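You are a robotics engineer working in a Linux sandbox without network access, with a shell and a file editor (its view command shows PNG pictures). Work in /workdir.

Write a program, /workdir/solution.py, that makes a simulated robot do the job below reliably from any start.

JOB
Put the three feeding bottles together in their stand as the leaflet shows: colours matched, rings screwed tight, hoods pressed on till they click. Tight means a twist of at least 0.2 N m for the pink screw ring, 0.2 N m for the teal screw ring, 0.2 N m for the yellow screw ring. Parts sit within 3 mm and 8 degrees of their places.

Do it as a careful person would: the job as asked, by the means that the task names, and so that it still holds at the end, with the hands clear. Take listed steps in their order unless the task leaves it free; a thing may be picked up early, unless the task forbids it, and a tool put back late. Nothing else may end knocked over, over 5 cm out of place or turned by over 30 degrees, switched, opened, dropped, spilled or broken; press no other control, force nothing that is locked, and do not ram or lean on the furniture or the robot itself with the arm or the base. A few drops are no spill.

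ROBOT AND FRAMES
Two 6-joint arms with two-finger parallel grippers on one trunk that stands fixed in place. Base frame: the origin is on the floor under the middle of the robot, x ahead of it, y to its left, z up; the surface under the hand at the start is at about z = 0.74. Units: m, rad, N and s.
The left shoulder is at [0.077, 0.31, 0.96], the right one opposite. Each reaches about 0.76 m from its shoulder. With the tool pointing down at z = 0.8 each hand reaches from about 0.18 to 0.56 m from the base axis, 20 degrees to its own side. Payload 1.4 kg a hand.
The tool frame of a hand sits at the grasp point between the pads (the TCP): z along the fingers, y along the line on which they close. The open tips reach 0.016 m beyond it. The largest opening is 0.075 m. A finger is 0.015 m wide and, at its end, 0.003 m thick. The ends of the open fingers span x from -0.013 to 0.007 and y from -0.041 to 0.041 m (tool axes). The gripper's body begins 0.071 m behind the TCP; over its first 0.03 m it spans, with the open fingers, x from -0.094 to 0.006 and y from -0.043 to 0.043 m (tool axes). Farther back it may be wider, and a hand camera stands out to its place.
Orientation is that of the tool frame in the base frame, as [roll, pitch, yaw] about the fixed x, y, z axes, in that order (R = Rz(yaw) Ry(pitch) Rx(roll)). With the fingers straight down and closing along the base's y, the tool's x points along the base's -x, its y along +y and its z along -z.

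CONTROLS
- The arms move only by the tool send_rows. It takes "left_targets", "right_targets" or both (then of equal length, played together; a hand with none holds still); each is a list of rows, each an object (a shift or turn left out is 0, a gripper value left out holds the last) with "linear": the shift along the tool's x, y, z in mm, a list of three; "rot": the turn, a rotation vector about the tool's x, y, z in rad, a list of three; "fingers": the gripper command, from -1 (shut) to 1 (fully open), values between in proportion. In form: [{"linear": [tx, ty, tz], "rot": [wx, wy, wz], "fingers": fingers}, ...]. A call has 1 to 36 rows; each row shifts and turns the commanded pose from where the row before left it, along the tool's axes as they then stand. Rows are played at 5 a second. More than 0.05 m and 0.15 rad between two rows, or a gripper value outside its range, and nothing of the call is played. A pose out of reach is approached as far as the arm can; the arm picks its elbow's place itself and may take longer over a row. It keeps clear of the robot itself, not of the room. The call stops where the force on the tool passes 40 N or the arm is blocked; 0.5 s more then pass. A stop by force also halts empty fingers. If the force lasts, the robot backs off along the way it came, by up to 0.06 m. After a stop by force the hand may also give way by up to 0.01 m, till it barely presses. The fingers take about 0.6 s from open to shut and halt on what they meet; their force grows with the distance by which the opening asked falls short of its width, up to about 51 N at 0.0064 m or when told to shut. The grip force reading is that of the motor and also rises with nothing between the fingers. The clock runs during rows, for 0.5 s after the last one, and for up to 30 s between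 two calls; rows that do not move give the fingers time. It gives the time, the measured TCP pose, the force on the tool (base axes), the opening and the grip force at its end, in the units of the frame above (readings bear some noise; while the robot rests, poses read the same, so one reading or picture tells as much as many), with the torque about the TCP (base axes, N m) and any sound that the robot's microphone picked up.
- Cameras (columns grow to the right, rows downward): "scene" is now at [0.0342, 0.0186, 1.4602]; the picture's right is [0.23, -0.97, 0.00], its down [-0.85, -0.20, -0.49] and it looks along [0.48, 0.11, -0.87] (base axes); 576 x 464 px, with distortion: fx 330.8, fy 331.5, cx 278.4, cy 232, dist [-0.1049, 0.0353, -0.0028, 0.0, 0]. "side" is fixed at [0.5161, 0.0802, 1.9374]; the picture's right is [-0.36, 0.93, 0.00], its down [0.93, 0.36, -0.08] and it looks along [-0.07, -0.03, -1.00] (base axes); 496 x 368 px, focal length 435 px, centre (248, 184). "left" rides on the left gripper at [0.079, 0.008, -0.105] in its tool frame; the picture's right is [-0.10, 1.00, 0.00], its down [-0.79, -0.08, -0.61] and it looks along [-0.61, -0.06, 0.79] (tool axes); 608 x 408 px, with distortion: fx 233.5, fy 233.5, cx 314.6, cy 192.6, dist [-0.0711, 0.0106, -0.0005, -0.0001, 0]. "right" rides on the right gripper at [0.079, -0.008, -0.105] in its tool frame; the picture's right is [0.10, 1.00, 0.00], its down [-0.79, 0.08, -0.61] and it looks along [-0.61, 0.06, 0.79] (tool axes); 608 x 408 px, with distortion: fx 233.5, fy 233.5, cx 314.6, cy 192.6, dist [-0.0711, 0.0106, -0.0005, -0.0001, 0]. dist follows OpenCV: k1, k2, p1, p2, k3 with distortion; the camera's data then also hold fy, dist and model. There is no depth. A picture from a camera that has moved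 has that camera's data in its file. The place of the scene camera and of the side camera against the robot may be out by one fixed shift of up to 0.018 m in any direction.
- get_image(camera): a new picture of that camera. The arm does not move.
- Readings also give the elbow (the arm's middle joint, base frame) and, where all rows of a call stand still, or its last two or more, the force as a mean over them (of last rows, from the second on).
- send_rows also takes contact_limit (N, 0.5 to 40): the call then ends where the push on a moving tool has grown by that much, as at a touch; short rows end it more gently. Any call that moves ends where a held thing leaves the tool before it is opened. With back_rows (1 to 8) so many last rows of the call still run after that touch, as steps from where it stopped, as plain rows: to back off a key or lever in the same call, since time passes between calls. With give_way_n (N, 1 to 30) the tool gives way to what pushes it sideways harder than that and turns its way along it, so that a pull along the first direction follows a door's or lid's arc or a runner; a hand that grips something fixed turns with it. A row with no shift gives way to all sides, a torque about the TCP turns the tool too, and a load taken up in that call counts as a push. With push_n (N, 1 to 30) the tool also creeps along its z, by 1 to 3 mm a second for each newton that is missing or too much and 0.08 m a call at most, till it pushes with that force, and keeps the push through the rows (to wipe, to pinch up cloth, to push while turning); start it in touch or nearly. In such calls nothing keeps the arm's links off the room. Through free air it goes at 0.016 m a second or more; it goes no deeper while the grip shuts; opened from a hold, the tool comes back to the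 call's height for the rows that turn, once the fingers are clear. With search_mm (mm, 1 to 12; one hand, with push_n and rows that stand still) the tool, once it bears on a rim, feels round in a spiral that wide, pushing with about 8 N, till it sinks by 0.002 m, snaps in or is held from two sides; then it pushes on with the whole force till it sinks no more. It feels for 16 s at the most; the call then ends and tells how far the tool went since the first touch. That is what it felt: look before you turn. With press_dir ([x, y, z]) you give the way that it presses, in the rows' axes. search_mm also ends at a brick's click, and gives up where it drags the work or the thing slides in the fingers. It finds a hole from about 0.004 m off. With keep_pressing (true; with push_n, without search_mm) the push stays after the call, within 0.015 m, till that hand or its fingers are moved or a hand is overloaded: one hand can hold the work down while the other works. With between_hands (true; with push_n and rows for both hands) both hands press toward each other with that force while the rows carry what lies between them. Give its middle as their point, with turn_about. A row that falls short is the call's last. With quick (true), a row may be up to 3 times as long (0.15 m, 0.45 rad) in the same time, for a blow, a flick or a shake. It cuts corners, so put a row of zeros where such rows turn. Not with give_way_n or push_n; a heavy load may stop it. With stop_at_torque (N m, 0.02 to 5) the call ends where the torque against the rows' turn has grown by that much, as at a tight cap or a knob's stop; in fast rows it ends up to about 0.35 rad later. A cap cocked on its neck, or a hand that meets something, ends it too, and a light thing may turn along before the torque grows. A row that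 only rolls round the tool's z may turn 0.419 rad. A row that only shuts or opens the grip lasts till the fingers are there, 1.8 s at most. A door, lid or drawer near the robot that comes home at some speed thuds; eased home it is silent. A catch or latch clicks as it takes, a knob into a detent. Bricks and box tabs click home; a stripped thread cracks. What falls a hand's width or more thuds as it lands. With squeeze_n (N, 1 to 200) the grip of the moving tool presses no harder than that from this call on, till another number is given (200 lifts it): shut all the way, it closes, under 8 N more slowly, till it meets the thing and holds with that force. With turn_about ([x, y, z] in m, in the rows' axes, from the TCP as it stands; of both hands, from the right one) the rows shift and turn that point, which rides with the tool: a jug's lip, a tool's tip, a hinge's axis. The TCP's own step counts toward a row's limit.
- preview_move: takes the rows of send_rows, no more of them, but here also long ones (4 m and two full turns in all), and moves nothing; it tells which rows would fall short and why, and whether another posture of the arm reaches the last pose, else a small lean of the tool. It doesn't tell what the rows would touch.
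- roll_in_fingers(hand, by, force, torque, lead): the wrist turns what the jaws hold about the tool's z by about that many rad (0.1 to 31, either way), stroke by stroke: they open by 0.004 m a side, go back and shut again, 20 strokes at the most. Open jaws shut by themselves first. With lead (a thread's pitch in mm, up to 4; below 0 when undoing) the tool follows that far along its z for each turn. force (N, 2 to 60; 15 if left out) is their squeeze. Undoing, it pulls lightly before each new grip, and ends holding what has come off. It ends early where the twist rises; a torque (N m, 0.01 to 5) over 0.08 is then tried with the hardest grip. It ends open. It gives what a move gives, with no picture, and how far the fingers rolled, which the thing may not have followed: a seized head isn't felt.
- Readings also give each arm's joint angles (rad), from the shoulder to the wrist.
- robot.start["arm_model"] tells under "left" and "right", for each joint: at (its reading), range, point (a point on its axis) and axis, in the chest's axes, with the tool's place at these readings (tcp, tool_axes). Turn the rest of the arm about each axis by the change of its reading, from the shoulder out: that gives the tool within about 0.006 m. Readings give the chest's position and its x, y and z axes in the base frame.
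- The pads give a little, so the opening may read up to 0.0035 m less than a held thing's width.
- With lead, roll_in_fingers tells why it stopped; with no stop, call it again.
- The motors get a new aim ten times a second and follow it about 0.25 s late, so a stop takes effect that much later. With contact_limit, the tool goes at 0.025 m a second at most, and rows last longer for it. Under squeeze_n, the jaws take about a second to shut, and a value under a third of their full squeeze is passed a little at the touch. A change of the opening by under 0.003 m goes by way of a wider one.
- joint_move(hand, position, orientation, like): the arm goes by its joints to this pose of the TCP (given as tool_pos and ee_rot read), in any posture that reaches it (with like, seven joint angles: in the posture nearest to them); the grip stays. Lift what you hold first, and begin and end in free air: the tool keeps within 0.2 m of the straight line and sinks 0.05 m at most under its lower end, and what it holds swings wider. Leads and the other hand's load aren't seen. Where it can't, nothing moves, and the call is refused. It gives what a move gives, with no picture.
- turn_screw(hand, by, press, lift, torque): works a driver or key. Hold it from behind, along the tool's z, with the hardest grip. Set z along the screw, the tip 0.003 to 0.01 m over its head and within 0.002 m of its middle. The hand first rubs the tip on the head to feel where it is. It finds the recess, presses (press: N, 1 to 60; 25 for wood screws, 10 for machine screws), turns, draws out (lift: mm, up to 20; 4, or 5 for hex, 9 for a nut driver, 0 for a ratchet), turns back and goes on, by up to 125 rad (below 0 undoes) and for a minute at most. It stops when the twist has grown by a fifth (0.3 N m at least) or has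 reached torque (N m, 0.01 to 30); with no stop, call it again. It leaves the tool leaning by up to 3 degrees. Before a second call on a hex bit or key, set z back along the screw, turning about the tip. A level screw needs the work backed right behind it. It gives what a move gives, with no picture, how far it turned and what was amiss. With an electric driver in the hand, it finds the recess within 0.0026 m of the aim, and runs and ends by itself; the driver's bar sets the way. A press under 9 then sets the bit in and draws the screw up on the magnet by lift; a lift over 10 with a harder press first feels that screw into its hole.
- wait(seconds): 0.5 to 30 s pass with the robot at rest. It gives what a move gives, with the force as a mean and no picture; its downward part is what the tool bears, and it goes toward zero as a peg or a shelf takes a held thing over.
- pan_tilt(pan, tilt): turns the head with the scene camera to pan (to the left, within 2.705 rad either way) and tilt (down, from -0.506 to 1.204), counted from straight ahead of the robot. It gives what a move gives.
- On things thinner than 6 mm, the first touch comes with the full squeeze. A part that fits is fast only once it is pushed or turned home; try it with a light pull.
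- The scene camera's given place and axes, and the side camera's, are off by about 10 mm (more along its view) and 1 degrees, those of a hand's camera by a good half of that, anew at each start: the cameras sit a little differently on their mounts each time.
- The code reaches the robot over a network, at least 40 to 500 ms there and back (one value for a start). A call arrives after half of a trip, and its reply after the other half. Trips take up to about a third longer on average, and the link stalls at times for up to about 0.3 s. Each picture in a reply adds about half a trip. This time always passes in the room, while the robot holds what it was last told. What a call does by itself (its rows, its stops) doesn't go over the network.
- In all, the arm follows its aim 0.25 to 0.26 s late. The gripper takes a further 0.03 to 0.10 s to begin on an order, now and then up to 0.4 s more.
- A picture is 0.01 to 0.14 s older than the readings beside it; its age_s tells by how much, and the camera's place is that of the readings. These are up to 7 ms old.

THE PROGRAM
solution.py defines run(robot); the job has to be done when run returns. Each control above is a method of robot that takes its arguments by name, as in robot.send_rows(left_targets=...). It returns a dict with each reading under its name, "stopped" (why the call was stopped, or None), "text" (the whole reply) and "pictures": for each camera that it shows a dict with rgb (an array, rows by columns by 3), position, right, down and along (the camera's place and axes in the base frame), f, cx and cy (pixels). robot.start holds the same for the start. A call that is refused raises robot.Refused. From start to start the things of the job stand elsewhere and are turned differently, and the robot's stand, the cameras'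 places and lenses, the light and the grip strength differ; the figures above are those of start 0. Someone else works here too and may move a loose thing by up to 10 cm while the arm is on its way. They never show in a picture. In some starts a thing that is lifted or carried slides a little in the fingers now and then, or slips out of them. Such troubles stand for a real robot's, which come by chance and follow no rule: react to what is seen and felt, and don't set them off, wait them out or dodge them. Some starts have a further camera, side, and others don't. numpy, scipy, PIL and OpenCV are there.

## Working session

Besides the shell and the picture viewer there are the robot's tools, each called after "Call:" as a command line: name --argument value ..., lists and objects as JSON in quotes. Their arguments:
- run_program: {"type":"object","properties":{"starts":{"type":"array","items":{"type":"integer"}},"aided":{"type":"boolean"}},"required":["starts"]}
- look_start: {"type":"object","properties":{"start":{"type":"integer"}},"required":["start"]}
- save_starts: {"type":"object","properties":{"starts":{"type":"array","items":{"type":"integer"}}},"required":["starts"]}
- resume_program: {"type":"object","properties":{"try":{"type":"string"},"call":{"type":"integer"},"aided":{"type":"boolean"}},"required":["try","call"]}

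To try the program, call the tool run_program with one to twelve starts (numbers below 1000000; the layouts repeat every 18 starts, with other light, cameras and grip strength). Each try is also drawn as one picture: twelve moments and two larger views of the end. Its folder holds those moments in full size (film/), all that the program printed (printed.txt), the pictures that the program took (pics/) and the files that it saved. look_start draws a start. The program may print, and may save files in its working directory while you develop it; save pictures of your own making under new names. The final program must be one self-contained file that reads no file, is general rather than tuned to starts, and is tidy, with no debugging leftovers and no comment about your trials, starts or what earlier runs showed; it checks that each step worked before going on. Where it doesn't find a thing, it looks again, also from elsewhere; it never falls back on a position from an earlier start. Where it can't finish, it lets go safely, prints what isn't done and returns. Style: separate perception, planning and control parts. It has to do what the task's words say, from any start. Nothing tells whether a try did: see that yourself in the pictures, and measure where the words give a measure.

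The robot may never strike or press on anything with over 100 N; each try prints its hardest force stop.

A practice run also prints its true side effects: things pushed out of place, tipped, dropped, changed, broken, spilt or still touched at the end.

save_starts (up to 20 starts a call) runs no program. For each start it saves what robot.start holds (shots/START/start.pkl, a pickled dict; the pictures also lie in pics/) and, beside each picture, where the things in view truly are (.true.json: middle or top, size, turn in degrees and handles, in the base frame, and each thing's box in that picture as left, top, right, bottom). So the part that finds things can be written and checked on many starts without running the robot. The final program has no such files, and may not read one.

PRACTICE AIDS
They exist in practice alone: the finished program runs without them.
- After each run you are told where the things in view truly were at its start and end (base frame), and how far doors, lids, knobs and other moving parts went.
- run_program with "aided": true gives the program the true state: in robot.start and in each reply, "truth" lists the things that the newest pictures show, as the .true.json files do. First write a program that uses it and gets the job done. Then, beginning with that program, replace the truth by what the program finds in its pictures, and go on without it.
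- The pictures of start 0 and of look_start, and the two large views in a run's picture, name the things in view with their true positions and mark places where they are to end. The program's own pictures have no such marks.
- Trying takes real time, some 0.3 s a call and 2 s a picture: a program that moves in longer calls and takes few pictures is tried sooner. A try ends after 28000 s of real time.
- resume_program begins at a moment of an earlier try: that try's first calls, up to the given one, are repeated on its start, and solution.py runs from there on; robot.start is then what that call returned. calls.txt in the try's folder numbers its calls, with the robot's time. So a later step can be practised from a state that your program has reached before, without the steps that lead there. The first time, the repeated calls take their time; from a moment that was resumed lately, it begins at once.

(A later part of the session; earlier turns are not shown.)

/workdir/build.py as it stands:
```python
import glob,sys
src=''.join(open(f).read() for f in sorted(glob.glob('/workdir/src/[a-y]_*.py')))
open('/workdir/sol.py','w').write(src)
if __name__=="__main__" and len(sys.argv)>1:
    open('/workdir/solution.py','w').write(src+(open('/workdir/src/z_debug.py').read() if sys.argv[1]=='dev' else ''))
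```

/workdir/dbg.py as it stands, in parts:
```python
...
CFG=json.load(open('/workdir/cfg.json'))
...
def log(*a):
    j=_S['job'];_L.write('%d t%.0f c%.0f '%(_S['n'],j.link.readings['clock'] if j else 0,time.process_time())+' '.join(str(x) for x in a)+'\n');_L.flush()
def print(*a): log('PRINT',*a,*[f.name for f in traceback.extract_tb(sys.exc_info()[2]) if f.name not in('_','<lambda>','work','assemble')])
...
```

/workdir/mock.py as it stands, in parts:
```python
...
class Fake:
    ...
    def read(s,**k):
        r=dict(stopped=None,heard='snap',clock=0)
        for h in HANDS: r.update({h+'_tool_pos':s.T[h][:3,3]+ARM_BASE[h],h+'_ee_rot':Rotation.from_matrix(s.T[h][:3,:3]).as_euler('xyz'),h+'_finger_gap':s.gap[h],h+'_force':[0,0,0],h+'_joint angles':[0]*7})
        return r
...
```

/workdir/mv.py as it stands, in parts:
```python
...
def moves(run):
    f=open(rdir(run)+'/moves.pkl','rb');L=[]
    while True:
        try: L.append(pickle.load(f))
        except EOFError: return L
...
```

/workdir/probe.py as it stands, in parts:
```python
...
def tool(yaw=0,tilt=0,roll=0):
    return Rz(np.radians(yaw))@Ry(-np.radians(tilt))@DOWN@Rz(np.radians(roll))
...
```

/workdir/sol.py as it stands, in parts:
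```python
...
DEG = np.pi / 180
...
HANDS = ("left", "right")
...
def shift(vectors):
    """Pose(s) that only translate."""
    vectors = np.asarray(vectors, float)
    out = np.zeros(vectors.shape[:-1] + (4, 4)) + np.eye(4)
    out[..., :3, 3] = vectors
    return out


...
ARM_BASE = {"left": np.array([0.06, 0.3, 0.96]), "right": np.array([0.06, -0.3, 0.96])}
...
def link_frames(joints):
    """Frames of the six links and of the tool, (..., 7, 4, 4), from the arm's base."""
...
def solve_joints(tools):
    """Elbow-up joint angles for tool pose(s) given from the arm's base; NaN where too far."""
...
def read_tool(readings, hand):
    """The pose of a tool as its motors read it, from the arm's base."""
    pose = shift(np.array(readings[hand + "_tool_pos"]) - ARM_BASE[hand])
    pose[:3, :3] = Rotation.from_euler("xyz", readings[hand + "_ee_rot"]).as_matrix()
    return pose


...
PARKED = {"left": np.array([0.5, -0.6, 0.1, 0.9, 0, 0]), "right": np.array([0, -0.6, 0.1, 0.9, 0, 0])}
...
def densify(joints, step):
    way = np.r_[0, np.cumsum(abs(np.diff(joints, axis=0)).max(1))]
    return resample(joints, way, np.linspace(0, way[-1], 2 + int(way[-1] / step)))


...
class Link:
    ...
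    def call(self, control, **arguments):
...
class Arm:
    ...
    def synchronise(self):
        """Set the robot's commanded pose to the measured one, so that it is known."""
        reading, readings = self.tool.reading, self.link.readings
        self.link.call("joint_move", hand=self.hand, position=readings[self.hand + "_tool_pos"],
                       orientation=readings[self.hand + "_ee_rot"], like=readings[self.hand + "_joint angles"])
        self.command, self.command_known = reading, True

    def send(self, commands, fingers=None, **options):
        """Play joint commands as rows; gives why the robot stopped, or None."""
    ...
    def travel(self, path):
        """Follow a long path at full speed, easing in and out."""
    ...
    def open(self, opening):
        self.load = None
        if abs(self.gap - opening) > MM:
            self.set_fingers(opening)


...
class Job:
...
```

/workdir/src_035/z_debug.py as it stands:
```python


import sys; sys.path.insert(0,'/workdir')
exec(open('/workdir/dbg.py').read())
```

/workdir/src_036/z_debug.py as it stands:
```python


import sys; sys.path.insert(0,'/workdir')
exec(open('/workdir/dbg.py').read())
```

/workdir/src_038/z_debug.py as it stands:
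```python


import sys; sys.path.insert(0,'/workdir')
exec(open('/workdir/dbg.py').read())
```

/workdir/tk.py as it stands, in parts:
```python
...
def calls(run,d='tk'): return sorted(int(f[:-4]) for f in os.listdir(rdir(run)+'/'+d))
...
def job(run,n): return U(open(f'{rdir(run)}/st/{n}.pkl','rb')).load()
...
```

```bash
cd /workdir && sed -n 470,900p src/b_see.py
```

```text
                yield colour, points[keep], pixels[keep], normals[keep]

    def _edges(self, colour, pixels, normals, spreads):
        """Offsets along the normals to the edges at which a colour class ends; NaN where there is none."""
        reach = np.ceil(min(2.5 * spreads.max(), 14)) + 3
        steps = np.arange(-reach - self.fringe, reach + 0.1, 0.5)
        lines = pixels[:, None] + steps[:, None] * normals[:, None]
        slope = norm(np.gradient(sample(self.picture.lab, lines, cv2.INTER_CUBIC), axis=1))
        member = sample(self.picture.classes[colour], lines)
        within = np.maximum(ndimage.maximum_filter1d(member, 5),
                            0.8 * ndimage.maximum_filter1d(member, 5 + 2 * self.fringe, origin=self.fringe))
        ending = within[:, :-6] - ndimage.minimum_filter1d(member, 7)[:, 6:]
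        before, here, after, steps = slope[:, 2:-4], slope[:, 3:-3], slope[:, 4:-2], steps[3:-3]
        ending = np.maximum(ending, 0.7 * self.any_edge * ramp(here, 0.3, 0.9))
        score = np.sqrt(here) * ending * ((here >= before) & (here > after) & (ending > 0.3))
        score *= np.exp(-0.25 * (steps / spreads[:, None]) ** 2)
        best = np.arange(len(pixels)), score.argmax(1)
        fine = 0.25 * (before - after)[best] / np.minimum((before - 2 * here + after)[best], -1e-6)
        return np.where(score[best] > 0.05, steps[best[1]] + fine, np.nan)

    def _refine(self, covariance):
        """Robust Gauss-Newton steps; a seventh unknown takes up blur that swells the whole outline."""
        stiffness = np.pad(inv(self.prior), (0, 1))
        stiffness[6, 6] = 1 / 0.3**2
        for _ in range(6):
            rows, offsets, widest = [], [], 0.0
            for colour, points, pixels, normals in self._outline():
                jacobian = self._pixel_jacobian(points, normals)
                spreads = np.sqrt(((jacobian @ covariance) * jacobian).sum(1) + 1)
                rows.append(np.c_[jacobian, np.ones(len(points))])
                offsets.append(self._edges(colour, pixels, normals, spreads))
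                widest = max(widest, np.median(spreads))
            found = np.isfinite(np.concatenate(offsets + [[]]))
            if found.sum() < 10:
                self.support, self.in_view = 0.0, self.in_view * (len(found) > 15)
                return
            rows, state = np.concatenate(rows)[found], np.r_[self.delta, 0]
            targets = np.concatenate(offsets)[found] + rows @ state
            for scale in (2 * widest, widest, widest / 2, 0.6):
                weights = 1 / (1 + ((targets - rows @ state) / scale) ** 2) / self.EDGE_NOISE**2
                system, pull = rows.T @ (rows * weights[:, None]), rows.T @ (weights * targets)
                state = np.linalg.solve(system + stiffness, pull)
            moved = abs(rows[:, :6] @ (state[:6] - self.delta)).max()
            self.delta, covariance = state[:6], covariance / 5
            self.support = (abs(targets - rows @ state) < 1.0).sum() / len(found)
            if moved < 0.7:
                break
        share = system[:6, 6] / (system[6, 6] + stiffness[6, 6])
        information, pull = system[:6, :6] - np.outer(share, system[6, :6]), pull[:6] - share * pull[6]
        misjudged_range = 0.015 * np.r_[inv(self.start)[:3, 3], 0, 0, 0] * (self.thing.kind not in ("stand", "gripper"))
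        model_error = np.diag(self.MODEL_ERROR * self.ROUGHNESS.get(self.thing.kind, 1)) ** 2
        soften = inv(np.eye(6) + information @ (model_error + np.outer(misjudged_range, misjudged_range)))
        self.information, self.pull = soften @ information, soften @ pull
        likely = np.linalg.solve(self.information + stiffness[:6, :6], self.pull)
        self.surprise = likely @ stiffness[:6, :6] @ likely


# ======================================================================================
# Perception: the world
# ======================================================================================

def stated_pose(data):
    """The pose of a camera as its picture states it."""
    pose = shift(data["position"])
    pose[:3, :3] = Rotation.from_matrix(np.c_[data["right"], data["down"], data["along"]]).as_matrix()
    return pose


def read_tool(readings, hand):
    """The pose of a tool as its motors read it, from the arm's base."""
    pose = shift(np.array(readings[hand + "_tool_pos"]) - ARM_BASE[hand])
    pose[:3, :3] = Rotation.from_euler("xyz", readings[hand + "_ee_rot"]).as_matrix()
    return pose


Guess = namedtuple("Guess", "gain kind pose rest")
Sighting = namedtuple("Sighting", "picture others pose")


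class World:
    """All that is believed about the table, the things on it and the robot's true poses."""

    def __init__(self):
        self.belief = Filter()
        self.tools = {hand: Tool(self.belief, hand) for hand in HANDS}
        self.grippers = {hand: Thing(self.belief, "gripper", "dark") for hand in HANDS}
        for hand in HANDS:
            self.grippers[hand].place(self.tools[hand], np.eye(4), 0, 0)
        self.cameras = {}
        self.table = None
        self.leaflet = Thing(self.belief, "leaflet", "white")
        self.stand = Thing(self.belief, "stand", "white")
        self.trays = [Thing(self.belief, kind, "grey") for kind in ("tube tray", "post tray")]
        self.parts = [Thing(self.belief, kind, {"straw": "blue", "teat": "white"}.get(kind, colour))
                      for kind in STEPS for colour in COLOURS]
        self.things = [self.leaflet, self.stand] + self.trays + self.parts

    def part(self, kind, colour):
        return next(part for part in self.parts if (part.kind, part.colour) == (kind, colour))

    def well(self, colour):
        """The pose of a bottle that stands in the well of a colour."""
        return self.stand.pose @ shift(np.r_[np.array(WELLS[colour]) * MM, BOTTLE_IN_WELL])

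    def seat(self, kind, colour):
        """Where a part comes to rest when it is put on, before it is screwed or pressed home."""
        if kind == "bottle":
            return self.well(colour)
        bottle = self.part("bottle", colour)
        below = bottle.pose if bottle.parent is self.stand else self.well(colour)
        height = {"ring": RING_ON_THREAD, "hood": HOOD_ON_RING}.get(kind, SEATS[kind])
        return shift(below[:3, 3] + height * Z) @ spin(Z, yaw_of(self.stand.pose))

    def parts_at(self, pose):
        """The parts that have been put into the well below a pose."""
        return [part for part in self.parts if part.rides_on(self.stand) and norm((part.position - pose[:3, 3])[:2]) < 0.03]

    def covered(self, thing):
        cover = {"straw": "teat", "teat": "hood", "ring": "hood"}.get(thing.kind)
        return thing.rides_on(self.stand) and any(part.kind == cover for part in self.parts_at(thing.pose))

    def follow(self, readings):
        for hand in HANDS:
            joints = solve_joints(read_tool(readings, hand))
            if np.isfinite(joints).all():
                self.tools[hand].follow(joints)
            self.grippers[hand].shape = gripper_shape(round(readings[hand + "_finger_gap"] / MM * 2) / 2)

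    def develop(self, name, data):
        """Make a picture of what a camera gave; its first one tells how the camera is mounted."""
        if name not in self.cameras:
            self.cameras[name] = Camera(self.belief)
            if name in HANDS:
                tool = self.tools[name]
                read = shift(ARM_BASE[name]) @ link_frames(tool.reading)[-1]
                self.cameras[name].place(tool, inv(read) @ stated_pose(data), 5, 0.7)
            else:
                self.cameras[name].place(None, stated_pose(data), 14, 1.2)
        picture = Picture(data, self.cameras[name])
        self.cameras[name].picture = picture.extract(())
        return picture

    def backdrop(self, picture, leave_out, near=None):
        """Patches of the known things; with near, only of those in about the same line of sight."""
        to_camera, patches = inv(picture.camera.pose), []
        for other in self.things + list(self.grippers.values()):
            if other.known and other not in leave_out:
                seen = to_camera @ other.pose
                if near is not None:
                    a, b = seen[:3, 3], (to_camera @ near.pose)[:3, 3]
                    if norm(a / norm(a) - b / norm(b)) > other.shape.radius / norm(a) + near.shape.radius / norm(b) + 0.1:
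                        continue
                patches += sketch(picture, other.shape, other.colour, seen)
        return patches

    def fit(self, picture, thing, slack=0.0):
        """Fit a thing, with more doubt about its pose if slack is given; also gives how the filter's errors move it."""
        jacobian = adjoint(inv(thing.pose)) @ (thing.motion() - picture.camera.motion())
        prior = jacobian @ self.belief.covariance @ jacobian.T + slack
        roam = np.any(slack) and thing.parent is not None
        return Fit(picture, thing, self.backdrop(picture, [thing], thing), prior, roam), jacobian

    def measure(self, picture, thing, slack=0.0, rival=None):
        """Fit a thing and take the fit in if it is good and beats its rival; gives the better of the two."""
        fit, jacobian = self.fit(picture, thing, slack)
        if not fit.beats(rival):
            return rival or fit
        thing.loosen(slack)
        self.belief.update(jacobian, fit.information, fit.pull)
        thing.misses, thing.times_seen = 0, thing.times_seen + 1
        if thing.parent is None:
            colours = [piece.colour or thing.colour for piece in thing.shape.pieces] + ["grey edge"] * (thing in self.trays)
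            sighting = Sighting(picture.extract(colours), fit.others, inv(picture.camera.pose) @ thing.pose)
            thing.sightings = thing.sightings[-3:] + [sighting]
        return fit

    def seen_askew(self, picture, part):
        """Whether a part is seen at its seat, and the pose in which it is seen if it lies askew there."""
        straight = self.measure(picture, part)
        askew = self.fit(picture, part, part.spread((5, 5, 6), (11, 11, 4)))[0]
        if not askew.beats(straight):
            return straight.good, None
        poses = np.array([part.pose, part.pose @ small_move(askew.delta)])
        apart = norm(np.subtract(*picture.project(carry(poses, part.shape.points)))) * norm(askew.start[:3, 3]) / picture.focal
        return True, poses[1] if apart.mean() > 3 * MM else None

    def track(self, picture, leave_out=()):
        """Measure the known things, the largest in the picture first; gives those that were seen."""
        eye = picture.camera.position
        known = sorted((thing for thing in self.things
                        if thing.known and thing not in (self.leaflet, *leave_out) and not self.covered(thing)),
                       key=lambda thing: norm(thing.position - eye) / thing.shape.radius)
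        for thing in known:
            if isinstance(thing.parent, Tool):
                thing.loosen(thing.spread((0.3, 0.1, 0.5), 0.5, np.zeros(3)))
        fits = {thing: self.measure(picture, thing) for thing in known}
        for thing in known:
            if (isinstance(thing.parent, Tool) or not fits[thing].good) and fits[thing].in_view > 0.3:
                fits[thing] = self.measure(picture, thing, self.slack(thing), fits[thing])
            if not fits[thing].good and fits[thing].in_view > 0.6:
                thing.misses += 1
        return {thing for thing in known if fits[thing].good}

    @staticmethod
    def slack(thing):
        """How a thing may have been nudged, or have slid in the fingers, since it was last seen."""
        if isinstance(thing.parent, Tool):
            across = 0.25 if thing.kind in ("bottle", "ring", "hood") else 1
            return thing.spread((4, across, 5), (6 * across, 12, 6 * across), np.zeros(3))
        return thing.spread((4, 4, 0.3), (0, 0, 3)) * (thing.parent is None)

    def find_turn(self, picture, collar):
        """Measure a collar that may have turned any way round its bottle; tells whether it was seen."""
        others, seen = self.backdrop(picture, [collar], collar), inv(picture.camera.pose) @ collar.pose
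        turns = spin(Z, np.arange(-90, 90, 6) * DEG)
        gains = [best_shift(picture, own, others, 2)[1] if (own := sketch(picture, collar.shape, collar.colour, seen @ turn))
                 else 0 for turn in turns]
        if max(gains) < 100:
            return False
        collar.change_axes(turns[np.argmax(gains)])
        return self.measure(picture, collar, collar.spread(0, (0, 0, 4))).good

    def find_table(self, picture):
        """The table top as the rectangle that holds the most wood: its pose and its half sizes."""
        xs, ys = np.arange(0.05, 1.3, 5 * MM), np.arange(-0.9, 1.2, 5 * MM)
        spots = np.stack(np.meshgrid(xs, ys, [TABLE], indexing="ij"), -1)[:, :, 0]
        covered = np.maximum(picture.classes["grey"], picture.classes["white"])
        evidence = (np.maximum(picture.classes["wood"], 0.4 * covered) - 0.5) * picture.valid

        def best_run(values):
            total = np.cumsum(values - 1)
            end = np.argmax(total - np.minimum.accumulate(total))
            return slice(np.argmin(total[:end + 1]), end + 1)

        def rectangle(turn):
            pixels = picture.project(carry(turn, spots))
            wood = sample(evidence, pixels)
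            across = best_run(wood[abs(xs - 0.65) < 0.3].sum(0))
            along = best_run(wood[:, across].sum(1))
            corners = np.c_[xs[along][[0, -1]], ys[across][[0, -1]], [TABLE] * 2]
            return wood[along, across].sum(), turn @ shift(corners.mean(0)), np.ptp(corners, axis=0)[:2] / 2

        self.table = max(map(rectangle, spin(Z, np.arange(-10, 10, 0.5) * DEG)), key=lambda tried: tried[0])[1:]

    def find_leaflet(self, picture):
        """The leaflet is where its lower outline parts white paper from wood."""
        def outline(inset):
            bottom = [(0, y, inset) for y in np.linspace(-200, 200, 16)]
            sides = [(0, side * (211 - inset), z) for side in (-1, 1) for z in np.linspace(10, 140, 8)]
            return carry(LEAFLET_LEAN, np.array(bottom + sides) * MM)

        pose = self.table[0]
        for step, inset in ((15 * MM, 14), (1 * MM, 5)):
            offsets = np.array(list(product(np.arange(-20, 21) * step, np.arange(-20, 21) * step, [0])))
            poses = combine(pose, shift(offsets), spin(Z, np.arange(-4, 5) * inset / 4 * DEG))
            paper = pick_pixels(picture.classes["white"], picture.project(carry(poses, outline(inset))))
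            wood = pick_pixels(picture.classes["wood"], picture.project(carry(poses, outline(-inset))))
            scores = (paper * wood).sum(1)
            pose = small_move(np.mean([delta_of(good) for good in poses[scores >= 0.97 * scores.max()]], 0))
        self.leaflet.place(None, pose, 0, 0)

    def inside_table(self, points):
        """How far points lie inside the edges of the table."""
        pose, half = self.table
        return (half - abs(carry(inv(pose), points)[..., :2])).min(-1)

    def ground(self, point):
        """The height of the surface on which a part at this point would rest."""
        for thing in [self.stand] + self.trays:
            top = thing.shape.pieces[0].points.max(0)
            if thing.known and (abs(carry(inv(thing.pose), point)[0, :2]) < top[:2]).all():
                return TABLE + top[2]
        return TABLE

    def plausible(self, point):
        if self.inside_table(point)[0] < 0 or min(norm((point - base)[:2]) for base in ARM_BASE.values()) > 0.88:
            return False
        behind = carry(inv(self.leaflet.pose), point)[0]
        return behind[0] < -0.005 or abs(behind[1]) > 0.21 + 0.3 * behind[0]

    def over_table(self, picture):
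        """The picture with every colour class blanked where it shows neither the table nor what is on it."""
        pose, half = self.table
        top = Shape([slab(*(2 * half / MM + 10), [0, 40], 1)])
        mask = np.zeros(picture.valid.shape, np.float32)
        for patch in sketch(picture, top, None, inv(picture.camera.pose) @ pose):
            cv2.fillConvexPoly(mask, patch.pixels.astype(np.int32), 1)
        blanked = copy(picture)
        blanked.classes = {colour: member * mask for colour, member in picture.classes.items()}
        return blanked

    def seeds(self, picture, colour, size, others):
        """Pixels in the middle of blobs of a colour that no known thing explains."""
        free = picture.classes[colour] * picture.valid
        for patch in others:
            if patch.colour == colour:
                cv2.fillConvexPoly(free, np.round(patch.pixels).astype(np.int32), 0)
                cv2.polylines(free, [np.round(patch.pixels).astype(np.int32)], True, 0, 4)
        radius = size * picture.focal / (picture.camera.position[2] - TABLE + 0.1)
        step = max(1, int(radius / 3))
        dense = ndimage.gaussian_filter(cv2.blur(free, (step, step))[::step, ::step], radius / step / 2)
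        peaks = np.argwhere((dense == ndimage.maximum_filter(dense, int(2 * radius / step) | 1)) & (dense > 0.12))
        peaks = peaks[np.argsort(-dense[tuple(peaks.T)])][:, ::-1] * step
        return list(peaks.astype(float))

    def rests(self, picture, thing, seed):
        """The ways in which a thing seen near a pixel may rest, each with its height if that is not on the ground."""
        if not thing.may_have_fallen or thing.kind not in STEPS:
            return [(rest, None) for rest in usual_rests(thing.kind)]
        ways = [(rest, None) for rest in RESTS[thing.kind]]
        for seat in (self.seat(thing.kind, colour) for colour in COLOURS):
            point = picture.on_level(seed, seat[2, 3])
            if point is not None and norm(point - seat[:3, 3]) < 0.05 and (thing.kind == "bottle" or self.parts_at(seat)):
                ways.append((PERCHED, seat[2, 3] + 4 * MM))
        return ways

    def guesses(self, picture, thing, seed, others):
        """The best pose near a seed pixel for each way in which the thing may rest."""
        to_camera, shape = inv(picture.camera.pose), thing.shape
        family = [(thing, np.eye(4))] + [(part, inv(thing.pose) @ part.pose) for part in self.parts if part.rides_on(thing)]
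        for rest, perch in self.rests(picture, thing, seed):
            leaning = spin(X, rest[0] * DEG)
            lift = -carry(leaning, shape.points)[:, 2].min()

            def attempt(yaw, pixel, reach):
                point = picture.on_level(pixel, perch or TABLE + lift)
                if point is None or self.inside_table(point)[0] < -0.06:
                    return 0, 0, yaw, pixel, None
                if thing.kind in STEPS and not perch:
                    point = picture.on_level(pixel, self.ground(point) + lift)
                pose = shift(point) @ spin(Z, yaw) @ leaning
                own = [patch for member, offset in family
                       for patch in sketch(picture, member.shape, member.colour, to_camera @ pose @ offset)]
                if not own:
                    return 0, 0, yaw, pixel, None
                pixels = reach * shape.radius * picture.focal / norm(point - picture.camera.position)
                moved, gain, share = best_shift(picture, own, others, int(np.clip(pixels, 2, 60)))
                return gain, share, yaw, pixel + moved, pose

            if rest[0] % 180 or thing is self.stand:
                yaws = np.arange(0, 360, 18)
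            else:
                yaws = np.arange(0, 180 if thing.kind == "collar" or thing in self.trays else 1, 15)
            rough = sorted((attempt(yaw * DEG, seed, 0.8) for yaw in yaws), key=lambda tried: -tried[0])
            best = max(rough[:1] + [attempt(yaw, pixel, 0.2) for _, share, yaw, pixel, _ in rough[:4] if share > 0.05],
                       key=lambda tried: tried[0])
            for turn in (6, 3, 0):
                if best[1] > 0.05:
                    turns = {-turn, 0, turn} if len(yaws) > 1 else {0}
                    best = max((attempt(best[2] + t * DEG, best[3], 0.15) for t in turns), key=lambda tried: tried[0])
            if best[1] > 0.12 and self.plausible(best[4][:3, 3]):
                yield Guess(best[0], thing.kind, best[4], rest)

    def search(self, picture, wanted):
        """Look all over a picture for things; gives those found."""
        found = set()
        for colour in dict.fromkeys(thing.colour for thing in wanted):
            group = [thing for thing in wanted if thing.colour == colour]
            absent = [thing for thing in self.things if any(thing is other or thing.rides_on(other) for other in group)]
            others = self.backdrop(picture, absent)
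            kinds = {thing.kind: thing for thing in sorted(group, key=lambda thing: thing.may_have_fallen)}
            size = min(thing.shape.radius for thing in group) * 0.7
            guesses = []
            for seed in self.seeds(picture, colour, size, others)[:25]:
                span = 5 * size * picture.focal / (picture.camera.position[2] - TABLE)
                near = [patch for patch in others
                        if (patch.pixels.min(0) < seed + span).all() and (patch.pixels.max(0) > seed - span).all()]
                for thing in kinds.values():
                    guesses += self.guesses(picture, thing, seed, near)
            for guess in sorted(guesses, key=lambda guess: -guess.gain):
                away = {thing: norm(thing.position - guess.pose[:3, 3]) if thing.known else 0.11
                        for thing in group if thing.kind == guess.kind and thing not in found}
                free = [thing for thing in away if away[thing] < thing.leeway]
                if free and self.adopt(picture, min(free, key=away.get), guess, set(absent) - found):
                    found.add(min(free, key=away.get))
        return found

    def adopt(self, picture, thing, guess, absent):
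        """Move a thing to a guessed pose if that explains more fresh pixels than before and its outline fits."""
        def explained(sighting, pose):
            own = sketch(sighting.picture, thing.shape, thing.colour, sighting.pose @ inv(thing.pose) @ pose)
            return np.array(best_shift(sighting.picture, own, sighting.others, 4)[1:] if own else (0, 0))

        sightings = [Sighting(picture, self.backdrop(picture, absent), inv(picture.camera.pose) @ thing.pose)]
        close = norm(thing.position - guess.pose[:3, 3]) < 2 * thing.shape.radius
        if thing.misses < 2 and close:
            sightings += thing.sightings
        old, new = (sum(explained(sighting, pose)[0] for sighting in sightings) for pose in (thing.pose, guess.pose))
        taken = any(norm(part.position - guess.pose[:3, 3]) < 0.022 for part in self.parts
                    if part.known and part.parent is None and not part.lost and part is not thing and thing.kind in STEPS)
        if taken or explained(sightings[0], guess.pose)[1] < 0.12 or thing.known and new < 1.05 * old + 10:
            return False
        before = dict(vars(thing)), self.belief.covariance.copy()
        _, tilt_spread, height_spread = guess.rest
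        thing.times_seen *= close
        thing.place(None, guess.pose, (20, 20, height_spread), (tilt_spread, tilt_spread, 8))
        if self.measure(picture, thing).good:
            return True
        vars(thing).update(before[0])
        self.belief.covariance = before[1]
        return False

    @staticmethod
    def orient_tray(tray):
        """A tray's outline is the same when turned round; the edges of its fixtures tell which way it stands."""
        half_turn, votes = spin(Z, np.pi), 0
        for picture, _, pose in tray.sightings:
            for sign, tried in ((1, pose), (-1, pose @ half_turn)):
                votes += sign * sum(pick_pixels(picture.classes["grey edge"], patch.pixels).mean()
                                    for patch in sketch(picture, tray.shape, tray.colour, tried) if not patch.sharp)
        if votes < 0:
            tray.change_axes(half_turn)
            tray.sightings = [sighting._replace(pose=sighting.pose @ half_turn) for sighting in tray.sightings]

    def discover(self, picture, review=()):
        """Search a picture for whatever is lost, large things first, and for better poses of the things under review."""
        found = set()
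        for group in ([self.stand], self.trays, self.parts):
            wanted = [thing for thing in group if thing.parent is None and (thing.lost or thing in review)]
            if wanted:
                found |= self.search(self.over_table(picture), wanted)
            if group is self.trays:
                for tray in self.trays:
                    self.orient_tray(tray)
        return found
```

```bash
cd /workdir && cat mock.py | cut -c1-260; cat par.sh; cat t23.py | cut -c1-260; cat mv.py
```

```text
# runs the job on an ideal kinematic robot without pictures: catches crashes and planning dead ends
import os,build,sol as S,time,sys,pickle
from dv import *
from sol import *
import tk
C0=tk.job('035_14',tk.calls('035_14','st')[0]).world.cameras
class Fake:
    class Refused(Exception): pass
    def __init__(s):
        s.T={h:link_frames(PARKED[h])[-1] for h in HANDS};s.gap={h:.075 for h in HANDS};s.start=s.read();s.n=0
    def read(s,**k):
        r=dict(stopped=None,heard='snap',clock=0)
        for h in HANDS: r.update({h+'_tool_pos':s.T[h][:3,3]+ARM_BASE[h],h+'_ee_rot':Rotation.from_matrix(s.T[h][:3,:3]).as_euler('xyz'),h+'_finger_gap':s.gap[h],h+'_force':[0,0,0],h+'_joint angles':[0]*7})
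        return r
    def joint_move(s,**k): return s.read()
def send(a,C,fingers=None,**k):
    R=a.link.robot;C=np.array(C);assert np.isfinite(C).all();R.n+=1
    over=np.maximum(C-JOINT_HIGH,JOINT_LOW-C).max()
    if over>0.004: out.append('clip%d'%(over*1000))
    a.command=np.clip(C[-1],JOINT_LOW,JOINT_HIGH);q=a.tool.reading
    for c in np.clip(C,JOINT_LOW,JOINT_HIGH): q=np.clip(q,c-Arm.LEADS[1],c-Arm.LEADS[0])
    R.T[a.hand]=link_frames(q)[-1]
    if fingers is not None: R.gap[a.hand]=(fingers+1)/2*.075 if fingers>-1 else R.w
    a.heard_click=True;a.link.call('joint_move')
    return 'torque' if 'stop_at_torque' in k and J.turned[R.c]>490*DEG else None
Arm.send=send;S.yielding0=yielding
o_push=Arm.push
Arm.push=lambda a,P,F,x,**k:o_push(a,P,0*np.array(F),x,**k)
def w(name,f):
    o=getattr(Job,name);setattr(Job,name,lambda s,*a,**k:(f(s,*a),o(s,*a,**k))[1])
w('close_on',lambda s,arm,p,k:(setattr(s.link.robot,'w',k.site.width*MM),out.append(arm.hand[0].upper()+('(%d)'%SITES[p.kind].index(k.site) if k.site.cost>=2 else ''))))
w('grip_to_turn',lambda s,p,*a:(setattr(s.link.robot,'w',.056),setattr(s.link.robot,'c',p.colour)))
o_g=Job.grip_to_turn
def g(s,p,a,pr):
    r=o_g(s,p,a,pr);out.append('.' if pr!=FIRM_PRESS else 'N%d%s%d'%(r[2].press,'-+'[int(r[2].side@s.world.stand.pose[:3,1]>0)],r[2].angle/DEG));return r
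Job.grip_to_turn=g
w('prepare',lambda s,k,c:out.append('|'+k[:2]+' ' if len(c)==3 else ' '))
Job.survey=lambda s:None;Job.look=lambda s,*a:set(s.world.things);Link.picture=lambda s,c:s.world.cameras[c].picture
World.track=lambda s,*a,**k:set(s.things);World.seen_askew=lambda *a:(True,None);World.find_turn=lambda *a:True
S.print=lambda *a:out.append(' <%s> '%a[0])
o_p=Planner.path
def path(s,*a):
    try:
        q=o_p(s,*a);room=s.clearance(Terrain(s.world),a[0],q,a[2],load=a[3])
        if room.min()<min(room[0],room[-1],.012)-.002: out.append('[room %d %d %d]'%(room[0]*1000,room.min()*1000,room[-1]*1000))
        return q
    except Trouble: pickle.dump((s.world.tools[a[0]].joints,a[:3]),open('v/path.pkl','wb'));print('path',(s.world.tools[a[0]].joints/DEG).round(),(a[1]/DEG).round(),s.world.tools[a[0]].position,s.world.tools[a[0]].frames(a[1])[-1,:3,3],s.clearance(Terrain(s.wo
Planner.path=path
for s in map(int,sys.argv[1:]):
    W=pickle.load(open(f'v/W{s}.pkl','rb'));out=[];t0=time.time()
    for t in W.things: t.tried_grasps=[];t.may_have_fallen=False;t.misses=0;t.times_seen=3
    for h in C0: W.cameras[h].picture=C0[h].picture
    S.World=lambda:W;J=Job(Fake());S.World=World;J.planner.random=np.random.default_rng();J.TRIES=3
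    for i,p in enumerate(W.parts[:3*STEPS.index(os.environ.get('FROM','bottle'))]):
        c=COLOURS[i%3];J.done.add((p.kind,c));p.place(*((W.stand,inv(W.stand.pose)@W.well(c)) if i<3 else (J.bottles[c],shift(SEATS[p.kind]*Z))),1,1);J.bring_forward=lambda p:0
    J.work();J.finish();print(s,'%.0fs'%(time.time()-t0),J.link.robot.n,''.join(out).replace('All three bottles are put together.','ok'))
export OPENBLAS_NUM_THREADS=1; python3 build.py; (python3 $1 0 1 2 3 4 5 6 7 8 > v/1.txt 2>&1 & sleep 1; python3 $1 9 10 11 12 13 14 15 16 17 >v/2.txt 2>&1; wait); cat v/1.txt v/2.txt | cut -c1-400
import build,sol as S,time,sys,pickle
from dv import *
from sol import *
Thing.tried_grasps=()
PARK={'left':np.array([.5,-.6,.1,.9,0,0]),'right':np.array([0,-.6,.1,.9,0,0])}
for s in map(int,sys.argv[1:]):
    W=pickle.load(open(f'v/W{s}.pkl','rb'));P=Planner(W);t0=time.time();out=[]
    for h in HANDS: W.tools[h].follow(PARK[h])
    B={p.colour:p for p in W.parts if p.kind=='bottle'}
    for i,p in enumerate(W.parts):
        c=COLOURS[i%3]
        if i%3==0: out.append('|'+p.kind[:2])
        if not p.known: continue
        par,loc=(W.stand,shift(np.r_[np.array(WELLS[c])*MM,BOTTLE_IN_WELL])) if p.kind=='bottle' else (B[c],shift(SEATS[p.kind]*Z))
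        r=''
        for k in range(4):
            R=Route(P,p,par.pose@loc);h=R.best_pick()
            if h.cost==np.inf: r+='INF';break
            T=p.pose@h.grasp;H=R.holds;m=np.array([x==h.site for x in H.sites]);G=H.poses[m].reshape(-1,4,4);d=np.linalg.norm(G-h.grasp,axis=(1,2));p.local=inv(G[d.argmin()]);r+='~'*int(d.min()/.2)
            try: p.local,done=R.best_goal(h.hand,h.site)
            except Trouble: r+='TR';break
            r+=('%.0f:'%h.cost if k==0 else '')+'%s%d%s'%(h.hand[0].upper(),180-tilt_of(T)/DEG,'(%d)'%SITES[p.kind].index(h.site) if h.site.cost>=2 else '')
            if done: break
        p.place(par,loc,1,1);out+=[r] if 'INF' in r or '(' in r or '~' in r or len(r)>5 else []
    print(s,'%.0fs'%(time.time()-t0),*out)
from tk import *
def moves(run):
    f=open(rdir(run)+'/moves.pkl','rb');L=[]
    while True:
        try: L.append(pickle.load(f))
        except EOFError: return L
I=lambda v:(np.asarray(v)*1000).round().astype(int)
if __name__=='__main__':
    import sys
    for n,h,st,r0,c0,leads,C,r1,F in moves(sys.argv[1]):
        if int(sys.argv[2])<=n<=int(sys.argv[3]): print(n,h[0],[s for s in st if s in('settle','travel','glide','grip','open','push')][0],'q',(r1/DEG).round().astype(int),'mv',I(r1-r0).clip(-99,99),'lag',I(C[-1]-r1),*(['L',I(leads[0]),I(leads[1])] if len(sys.argv)>4 else []))
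```

```bash
cd /workdir && nproc; python3 mv.py 039_62 326 355 | cut -c1-200
```

```text
2
326 r settle q [ 13  77 -62  39 -11 -25] mv [ -4  16 -19  -5  -1  -9] lag [ -8  16 -12   5   1  -6]
327 r settle q [ 13  78 -63  41 -11 -25] mv [ -1  12 -24  29   2   1] lag [-10   4  32 -22   6  -6]
328 r settle q [ 13  78 -61  39 -11 -25] mv [ -3  -3  39 -19   2   0] lag [-9  2 -2 -8  5 -4]
329 r settle q [ 13  77 -62  39 -11 -25] mv [ -1 -14 -11  -1  -3   3] lag [ -8  12   4 -12   8  -6]
330 r travel q [  0  64 -43  25  -4  36] mv [-99 -99  99 -99  99  99] lag [ -4 -20  12 -11   3   3]
332 r travel q [-10  72 -44  18  41 -67] mv [-99  99 -29 -99  99 -99] lag [-4 18  1 -6  8 -3]
334 r settle q [ -9  75 -49  19  41 -67] mv [  5  64 -87  22   6   0] lag [ 2 10  2  2  5 -4]
335 r settle q [-10  75 -47  18  41 -67] mv [ -4 -11  35 -12  -2  -1] lag [ -1  20 -28  12  -1  -3]
336 r settle q [-10  81 -57  22  41 -67] mv [ -7  99 -99  59   0  -6] lag [-5  4 13 -8  4 -4]
337 r settle q [-10  79 -55  20  41 -67] mv [  3 -27  33 -25  -1   2] lag [ -2  26 -16  11   4  -2]
338 r settle q [-10  79 -55  21  41 -67] mv [ 2  1 -3  4 -2  0] lag [ -2  30 -17  12   9  -2]
339 r settle q [-10  79 -54  20  41 -67] mv [  0   2  16 -10   3   1] lag [ -1  33 -38  24   6  -2]
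340 r grip q [-10  80 -54  20  41 -67] mv [ 0 10 -2  2  0  0] lag [ 0 -3 -3  1  0  1]
341 r open q [-10  80 -53  20  41 -67] mv [ 0  0 14 -7  0  0] lag [  0   7 -19  10   1   1]
342 r glide q [ -9  70 -41  18  40 -66] mv [ 16 -99  99 -39  -8   9] lag [  5 -17   8 -11  -6   8]
343 r travel q [ -3  61 -40  31  -9  35] mv [ 99 -99  24  99 -99  99] lag [ 5 19 -4  5 -7  9]
345 r travel q [ -1  68 -40   9  12  32] mv [ 33  99  -5 -99  99 -54] lag [ 5 24 -9 -2  7 -5]
347 r travel q [  0  73 -46  12  14 -43] mv [ 15  86 -99  42  41 -99] lag [  4  15  15 -10   6  -9]
349 r settle q [ -1  76 -51  15  15 -43] mv [-20  53 -84  64  23  -5] lag [ -5  20 -22  15   6  -7]
350 r settle q [ -1  76 -52  15  16 -43] mv [  3   2 -12  -7   3  -2] lag [ -7  16 -11   7   3  -6]
351 r settle q [ -1  79 -55  16  16 -44] mv [ -9  41 -49  10   3  -5] lag [ -7  36 -30  21   6  -6]
352 r settle q [ -2  80 -57  16  16 -44] mv [ -1  23 -40  10   1  -1] lag [-6 17  5 15  4 -5]
353 r settle q [ -2  80 -56  16  16 -44] mv [-1 -9 19 -2  1  0] lag [-5 22 -9 15  3 -5]
354 r grip q [ -1  80 -55  16  16 -44] mv [ 2  6 14 -6 -1 -1] lag [ -1   0 -15   9   1   1]
355 r open q [ -1  80 -55  16  16 -44] mv [ 1  1  1 -1 -1  1] lag [-1  5 -2  4  1 -1]
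```

```bash
cd /workdir && cat > t45.py <<'E'
from mv import *
R=[]
for d in sorted(glob.glob('runs/03[69]_*/moves.pkl')):
    for n,h,st,r0,c0,leads,C,r1,F in moves(d.split('/')[1].replace('start','')):
        k=[s for s in st if s in('settle','travel','glide','grip','open','push')][0]
        dp=(link_frames(r1)[-1]-link_frames(r0)[-1])[:3,3]*1000
        R.append((k,r1[2]/DEG,(C[-1]-r1)*1000,dp,st))
for k in('settle','travel','grip','open'):
  print(k)
  for a,b in zip((-75,-60,-55,-50,-45,-40,-30,-20,0,20),(-60,-55,-50,-45,-40,-30,-20,0,20,90)):
    L=[r for r in R if r[0]==k and a<=r[1]<b and(k!='open' or 'pick' in r[4][-4:-2])]
    if not L: continue
    lag=np.array([r[2] for r in L]);dz=np.array([r[3][2] for r in L])
    print('  ',a,b,len(L),'sh',np.percentile(lag[:,1],(5,50,95)).round(),'el',np.percentile(lag[:,2],(5,50,95)).round(),'wr',np.percentile(lag[:,3],(5,50,95)).round(),*(['dz',np.percentile(dz,(5,25,50,75,95))] if k in('grip','open') else []))
E
python3 t45.py
```

```text
settle
   -75 -60 31 sh [-9. 15. 37.] el [-54. -12.  34.] wr [-25.  -0.  27.]
   -60 -55 46 sh [-16.  13.  37.] el [-46.  -2.  18.] wr [-20.  -5.  33.]
   -55 -50 102 sh [-22.  11.  30.] el [-25.   4.  33.] wr [-24.  -6.  14.]
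   -50 -45 218 sh [-28.  -1.  25.] el [-25.   4.  32.] wr [-23.  -6.  14.]
   -45 -40 368 sh [-21.   6.  25.] el [-19.   4.  26.] wr [-19.  -6.  10.]
   -40 -30 496 sh [-18.   9.  22.] el [-18.   4.  23.] wr [-19.  -5.   8.]
   -30 -20 362 sh [-14.  11.  19.] el [-11.   5.  19.] wr [-17.  -5.   6.]
   -20 0 646 sh [ 0. 12. 20.] el [-8.  6. 20.] wr [-18.  -7.   4.]
   0 20 579 sh [ 3. 12. 20.] el [-10.   6.  16.] wr [-17.  -7.   4.]
   20 90 805 sh [ 3.  9. 17.] el [-8.  6. 15.] wr [-20.  -8.   1.]
travel
   -75 -60 26 sh [-50.   4.  27.] el [-47.   3.  84.] wr [-52.  -2.  28.]
   -60 -55 51 sh [-21.   6.  30.] el [-42.  -4.  28.] wr [-20.   2.  20.]
   -55 -50 100 sh [-29.   8.  25.] el [-30.  -2.  33.] wr [-26.  -2.  19.]
   -50 -45 148 sh [-22.   7.  26.] el [-30.  -4.  25.] wr [-19.   1.  19.]
   -45 -40 212 sh [-25.   9.  24.] el [-29.  -2.  24.] wr [-20.  -2.  19.]
   -40 -30 352 sh [-23.   8.  23.] el [-25.  -0.  19.] wr [-18.  -1.  16.]
   -30 -20 291 sh [-23.   5.  21.] el [-22.   2.  22.] wr [-19.  -3.  15.]
   -20 0 562 sh [-20.   9.  18.] el [-19.   3.  18.] wr [-17.  -3.  13.]
   0 20 739 sh [-17.  -3.  16.] el [-14.   5.  17.] wr [-16.  -4.  15.]
   20 90 541 sh [-15.   8.  16.] el [-12.   7.  15.] wr [-19.  -7.  12.]
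grip
   -75 -60 8 sh [-6.  2.  6.] el [-12.  -5.  12.] wr [-7. 11. 31.] dz [-0.6  1.   1.7  3.3  4. ]
   -60 -55 10 sh [-11.  -0.  15.] el [-19.  -6.  24.] wr [-13.   7.  20.] dz [-9.5 -1.3  0.2  3.1  9.7]
   -55 -50 17 sh [-6.  1. 11.] el [-14.   1.  19.] wr [-11.   2.  24.] dz [-2.8 -0.5  0.1  3.8  6.7]
   -50 -45 49 sh [-10.   0.   7.] el [-19.  -4.   9.] wr [-10.   2.  19.] dz [-2.8 -0.9 -0.2  0.8  3.1]
   -45 -40 79 sh [-5. -0.  6.] el [-15.  -3.   9.] wr [-10.   0.  11.] dz [-2.2 -0.9  0.1  0.9  4. ]
   -40 -30 91 sh [-6.  0.  7.] el [-13.  -4.  13.] wr [-12.   2.  10.] dz [-1.7 -0.3  0.3  1.   3.4]
   -30 -20 64 sh [-5. -0.  5.] el [-12.  -4.   4.] wr [-8. -0.  7.] dz [-1.1  0.1  0.4  0.6  2.4]
   -20 0 127 sh [-5. -0.  4.] el [-10.  -3.   3.] wr [-7.  1.  6.] dz [-0.5  0.2  0.4  0.6  1.5]
   0 20 105 sh [-5. -0.  4.] el [-8. -3.  3.] wr [-8. -0.  6.] dz [-0.3  0.2  0.4  0.7  2. ]
   20 90 173 sh [-6. -1.  3.] el [-8. -2.  3.] wr [-7.  0.  7.] dz [-0.5  0.   0.3  0.5  1.6]
open
   -75 -60 1 sh [5. 5. 5.] el [22. 22. 22.] wr [1. 1. 1.] dz [10. 10. 10. 10. 10.]
   -60 -55 10 sh [-8.  3.  9.] el [-19.  -1.  16.] wr [-14.  -1.  13.] dz [-5.1 -0.9 -0.3  1.   4.4]
   -55 -50 13 sh [-8.  1.  7.] el [-15.   2.  21.] wr [-14.   0.   8.] dz [-4.  -1.9 -0.   3.   4.1]
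   -50 -45 15 sh [-10.  -0.   8.] el [-15.   0.  15.] wr [-12.  -2.   5.] dz [-1.4 -0.2  0.6  2.2  4.6]
   -45 -40 22 sh [-4.  0.  5.] el [-13.  -3.  17.] wr [-11.   2.   8.] dz [-2.9 -1.3 -0.5  0.5  4.4]
   -40 -30 21 sh [-5. -0.  6.] el [-11.  -4.   1.] wr [-3.  1.  6.] dz [-1.5 -0.6  0.1  0.5  2.5]
   -30 -20 12 sh [-5. -2.  3.] el [-12.  -3.   9.] wr [-8.  1.  4.] dz [-2.4 -0.2  0.4  0.9  1.4]
   -20 0 28 sh [-7. -1.  3.] el [-7. -2.  5.] wr [-5.  1.  6.] dz [-1.   0.2  0.3  0.6  2.1]
   0 20 26 sh [-5. -1.  3.] el [-8. -2.  4.] wr [-4. -0.  5.] dz [-0.4  0.1  0.3  0.4  0.8]
   20 90 65 sh [-6. -1.  4.] el [-8. -3.  3.] wr [-4.  1.  9.] dz [-0.8 -0.3  0.   0.3  0.7]
```

```bash
cd /workdir && cat > t46.py <<'E'
from tk import *
for run in('039_62','039_69'):
  for n in calls(run,'st'):
    J=job(run,n);r=J.link.readings
    for h in HANDS:
        q=solve_joints(read_tool(r,h));a=np.array(r[h+'_joint angles'])
        if q[2]<-.5: print(n,(q/DEG).round(),(1000*(a[[0,1,3,4,5,6]]-q)).round(),r[h+'_tool_pos'],r[h+'_ee_rot'])
E
python3 build.py; python3 t46.py | head -24; head -c 1500 runs/039_start62/calls.txt | tail -c 700; sed -n 338,341p runs/039_start62/calls.txt | cut -c1-300
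```

```text
84 [ -3.  48. -45.  65.  -1.  -3.] [ 118.   -1. 1572.   -1. 1570.  109.] [0.5722, 0.2652, 0.9386] [-3.107, 0.374, -3.141]
108 [-14.  52. -47.  60.  -4.   1.] [ 481.   -1. 1574.   -2. 1572.  -23.] [0.5834, 0.1618, 0.9242] [-3.085, 0.443, 2.889]
132 [-30.  51. -42.  47.  -9.  -1.] [1047.    1. 1567.    3. 1569.   25.] [0.5445, -0.0114, 0.9253] [-2.969, 0.597, 2.634]
183 [ -2.  44. -39.  77. -28.  36.] [   66.    -1.  1573.    -1.  1571. -1269.] [0.5098, 0.2313, 0.9561] [-2.836, 0.405, 2.499]
196 [ 12.  75. -55.  15.   1.  15.] [-405.   -0. 1573.   -2. 1572. -525.] [0.7416, 0.4548, 0.8277] [2.768, 0.911, 2.906]
265 [  47.   65.  -53.   62.  -53. -107.] [   0.   -2. 1572.   -1. 3417.    0.] [0.5582, 0.002, 0.9422] [-3.103, -0.948, -0.606]
279 [  3.  72. -46.  20.   6.  23.] [   0.   -1. 1573.   -2. 1348.    1.] [0.7103, -0.2317, 0.7917] [2.695, 0.654, 2.684]
305 [-10.  67. -36.  15.   3.  54.] [   0.    3. 1567.    2. 1456.   -0.] [0.7091, -0.3656, 0.7985] [2.457, 0.391, 1.92]
311 [  3.  58. -49.  41. -10.  -6.] [  -0.   -1. 1572.   -0. 1909.   -0.] [0.6767, -0.3054, 0.9127] [-2.887, 0.683, -2.964]
329 [ 13.  77. -62.  39. -11. -25.] [  -1.   -1. 1572.   -0. 1960.   -1.] [0.6873, -0.212, 0.7988] [-2.693, 0.475, -2.442]
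342 [ -9.  70. -41.  18.  40. -66.] [  -1.   -1. 1572.   -2.  162.    2.] [0.7206, -0.3238, 0.8126] [-2.456, 0.783, -1.55]
356 [  0.  72. -47.  16.  15. -43.] [  -0.   -1. 1572.   -1. 1055.    1.] [0.7398, -0.2851, 0.8109] [-2.59, 0.728, -2.057]
371 [  -1.   71.  -32.    1.    9. -112.] [   0.    0. 1571.   -1. 1265.   -0.] [0.7572, -0.3248, 0.8001] [-2.271, -0.205, -1.218]
385 [ -4.  72. -33.  -1.   9. 103.] [   1.   -0. 1573.    0. 1267.    1.] [0.7526, -0.2784, 0.7993] [2.246, -0.27, 1.485]
398 [  0.  74. -37.   0.  -5. 113.] [  -0.    0. 1570.   -0. 1745.   -1.] [0.7692, -0.2741, 0.7969] [2.25, -0.269, 1.25]
443 [-35.  49. -42.  50.   1.  -1.] [1218.    1. 1568.    2. 1571.   25.] [0.5239, -0.0197, 0.9417] [3.128, 0.58, 2.548]
608 [-30.  47. -33.  41.  -1.   1.] [1049.    2. 1568.    2. 1571.  -31.] [0.5507, 0.0151, 0.9181] [-3.141, 0.615, 2.599]
63 [-20.  46. -32.  73.   1.  -2.] [ 697.   -2. 1571.   -2. 1572.   67.] [0.4668, 0.1525, 0.8998] [3.133, 0.057, 2.827]
110 [-34.  51. -42.  64.  -2. -25.] [1171.   -2. 1573.   -2. 1573.  861.] [0.4699, -0.0021, 0.9105] [-2.974, 0.258, 3.002]
174 [ 26.  64. -45.  39.  30. -35.] [-921.    0. 1569.    2. 1571. 1237.] [0.5739, 0.6215, 0.8384] [3.105, 0.747, -1.923]
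288 [ 16.  76. -55.  21.  -5.  11.] [   0.   -1. 1571.   -1. 1739.   -1.] [0.7107, -0.1137, 0.8032] [3.019, 0.839, -3.13]
315 [  13.   68.  -38.   25.   20. -111.] [  -0.    0. 1572.   -0.  857.    0.] [0.6968, -0.1291, 0.798] [-2.449, 0.063, -0.836]
327 [  13.   66.  -30.   13.   19. -110.] [  -0.   -0. 1571.   -0.  911.   -0.] [0.7053, -0.134, 0.7954] [-2.37, 0.004, -0.862]
353 [ 27.  46. -37.  76.  11. 111.] [  -1.   -0. 1570.    2. 1194.    1.] [0.472, -0.0105, 0.9365] [3.122, -0.208, 1.686]
et_image
42 104.2 s send_rows
43 104.5 s get_image
44 126.7 s send_rows
45 127.0 s get_image
46 129.9 s send_rows
47 130.2 s get_image
48 133.2 s send_rows
49 135.0 s send_rows
50 136.6 s send_rows
51 139.0 s send_rows
52 141.4 s send_rows
53 141.6 s get_image
54 149.2 s send_rows
55 149.5 s get_image
56 152.1 s send_rows
57 153.7 s send_rows
58 155.2 s send_rows
59 157.2 s send_rows
60 162.4 s send_rows
61 162.7 s get_image
62 165.8 s send_rows
63 166.1 s get_image
64 169.6 s send_rows
65 171.4 s send_rows
66 172.9 s send_rows
67 174.7 s send_rows
68 176.7 s send_rows
69 178.9 s send_rows
70 181.3 s send_rows
71 181.5 s get_image
72 184.5 s send_rows
73 184.8 s get_image
74 187.6 s send_row338 842.9 s send_rows
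339 844.5 s send_rows
340 848.1 s send_rows
341 849.7 s send_rows
```

```bash
cd /workdir && cat >> dbg.py <<'E'
if CFG.get('exp'): exec(open('/workdir/'+CFG['exp']).read())
E
cat > x1.py <<'E'
def _run(robot):
    J=Job(robot);a=J.arms['right'];a.synchronise()
    q=np.array([-10,62,-58,30,0,0])*DEG
    a.travel(densify(np.array([a.tool.joints,PARKED['right']]),.025));a.travel(densify(np.array([a.tool.joints,q]),.025))
    def rep(t): log(t,((a.tool.reading-q)*1000).round(),((link_frames(a.tool.reading)[-1]-link_frames(q)[-1])[:3,3]*1000))
    def jm(c):
        T=shift(ARM_BASE['right'])@link_frames(c)[-1];a.link.call('joint_move',hand='right',position=T[:3,3].tolist(),orientation=Rotation.from_matrix(T[:3,:3]).as_euler('xyz').tolist(),like=a.link.readings['right_joint angles']);a.command=c
    up=q+np.array([0,-.05,-.04,-.04,0,0])
    a.send([q]);rep('at')
    for i in range(5): a.link.call('send_rows',right_targets=[{}]*3);rep('zero')
    for i in range(5): a.send([q]*3);rep('same')
    for i in range(6): a.send([(q+up)/2,up,(q+up)/2,q]);rep('updown')
    for i in range(6): a.send([(q+up)/2,up]+[q+(up-q)*s for s in(.5,.2,.08,.03,.01,0)]);rep('ease')
    for i in range(3): a.link.call('send_rows',right_targets=[{'fingers':-1+2*(i%2)}]*2);rep('fingers')
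    for i in range(6): jm(up);jm(q);rep('joint')
    for i in range(3): a.link.call('send_rows',right_targets=[{'fingers':1-2*(i%2)}]*2);rep('fingers')
    for i in range(4): a.send([q+(up-q)*.02*(i+1)]);rep('tiny')
    log({k:v for k,v in a.link.readings.items() if k not in('truth','pictures')})
E
echo '{"exp":"x1.py"}' > cfg.json; python3 build.py dev
```

```text
(no output)
```

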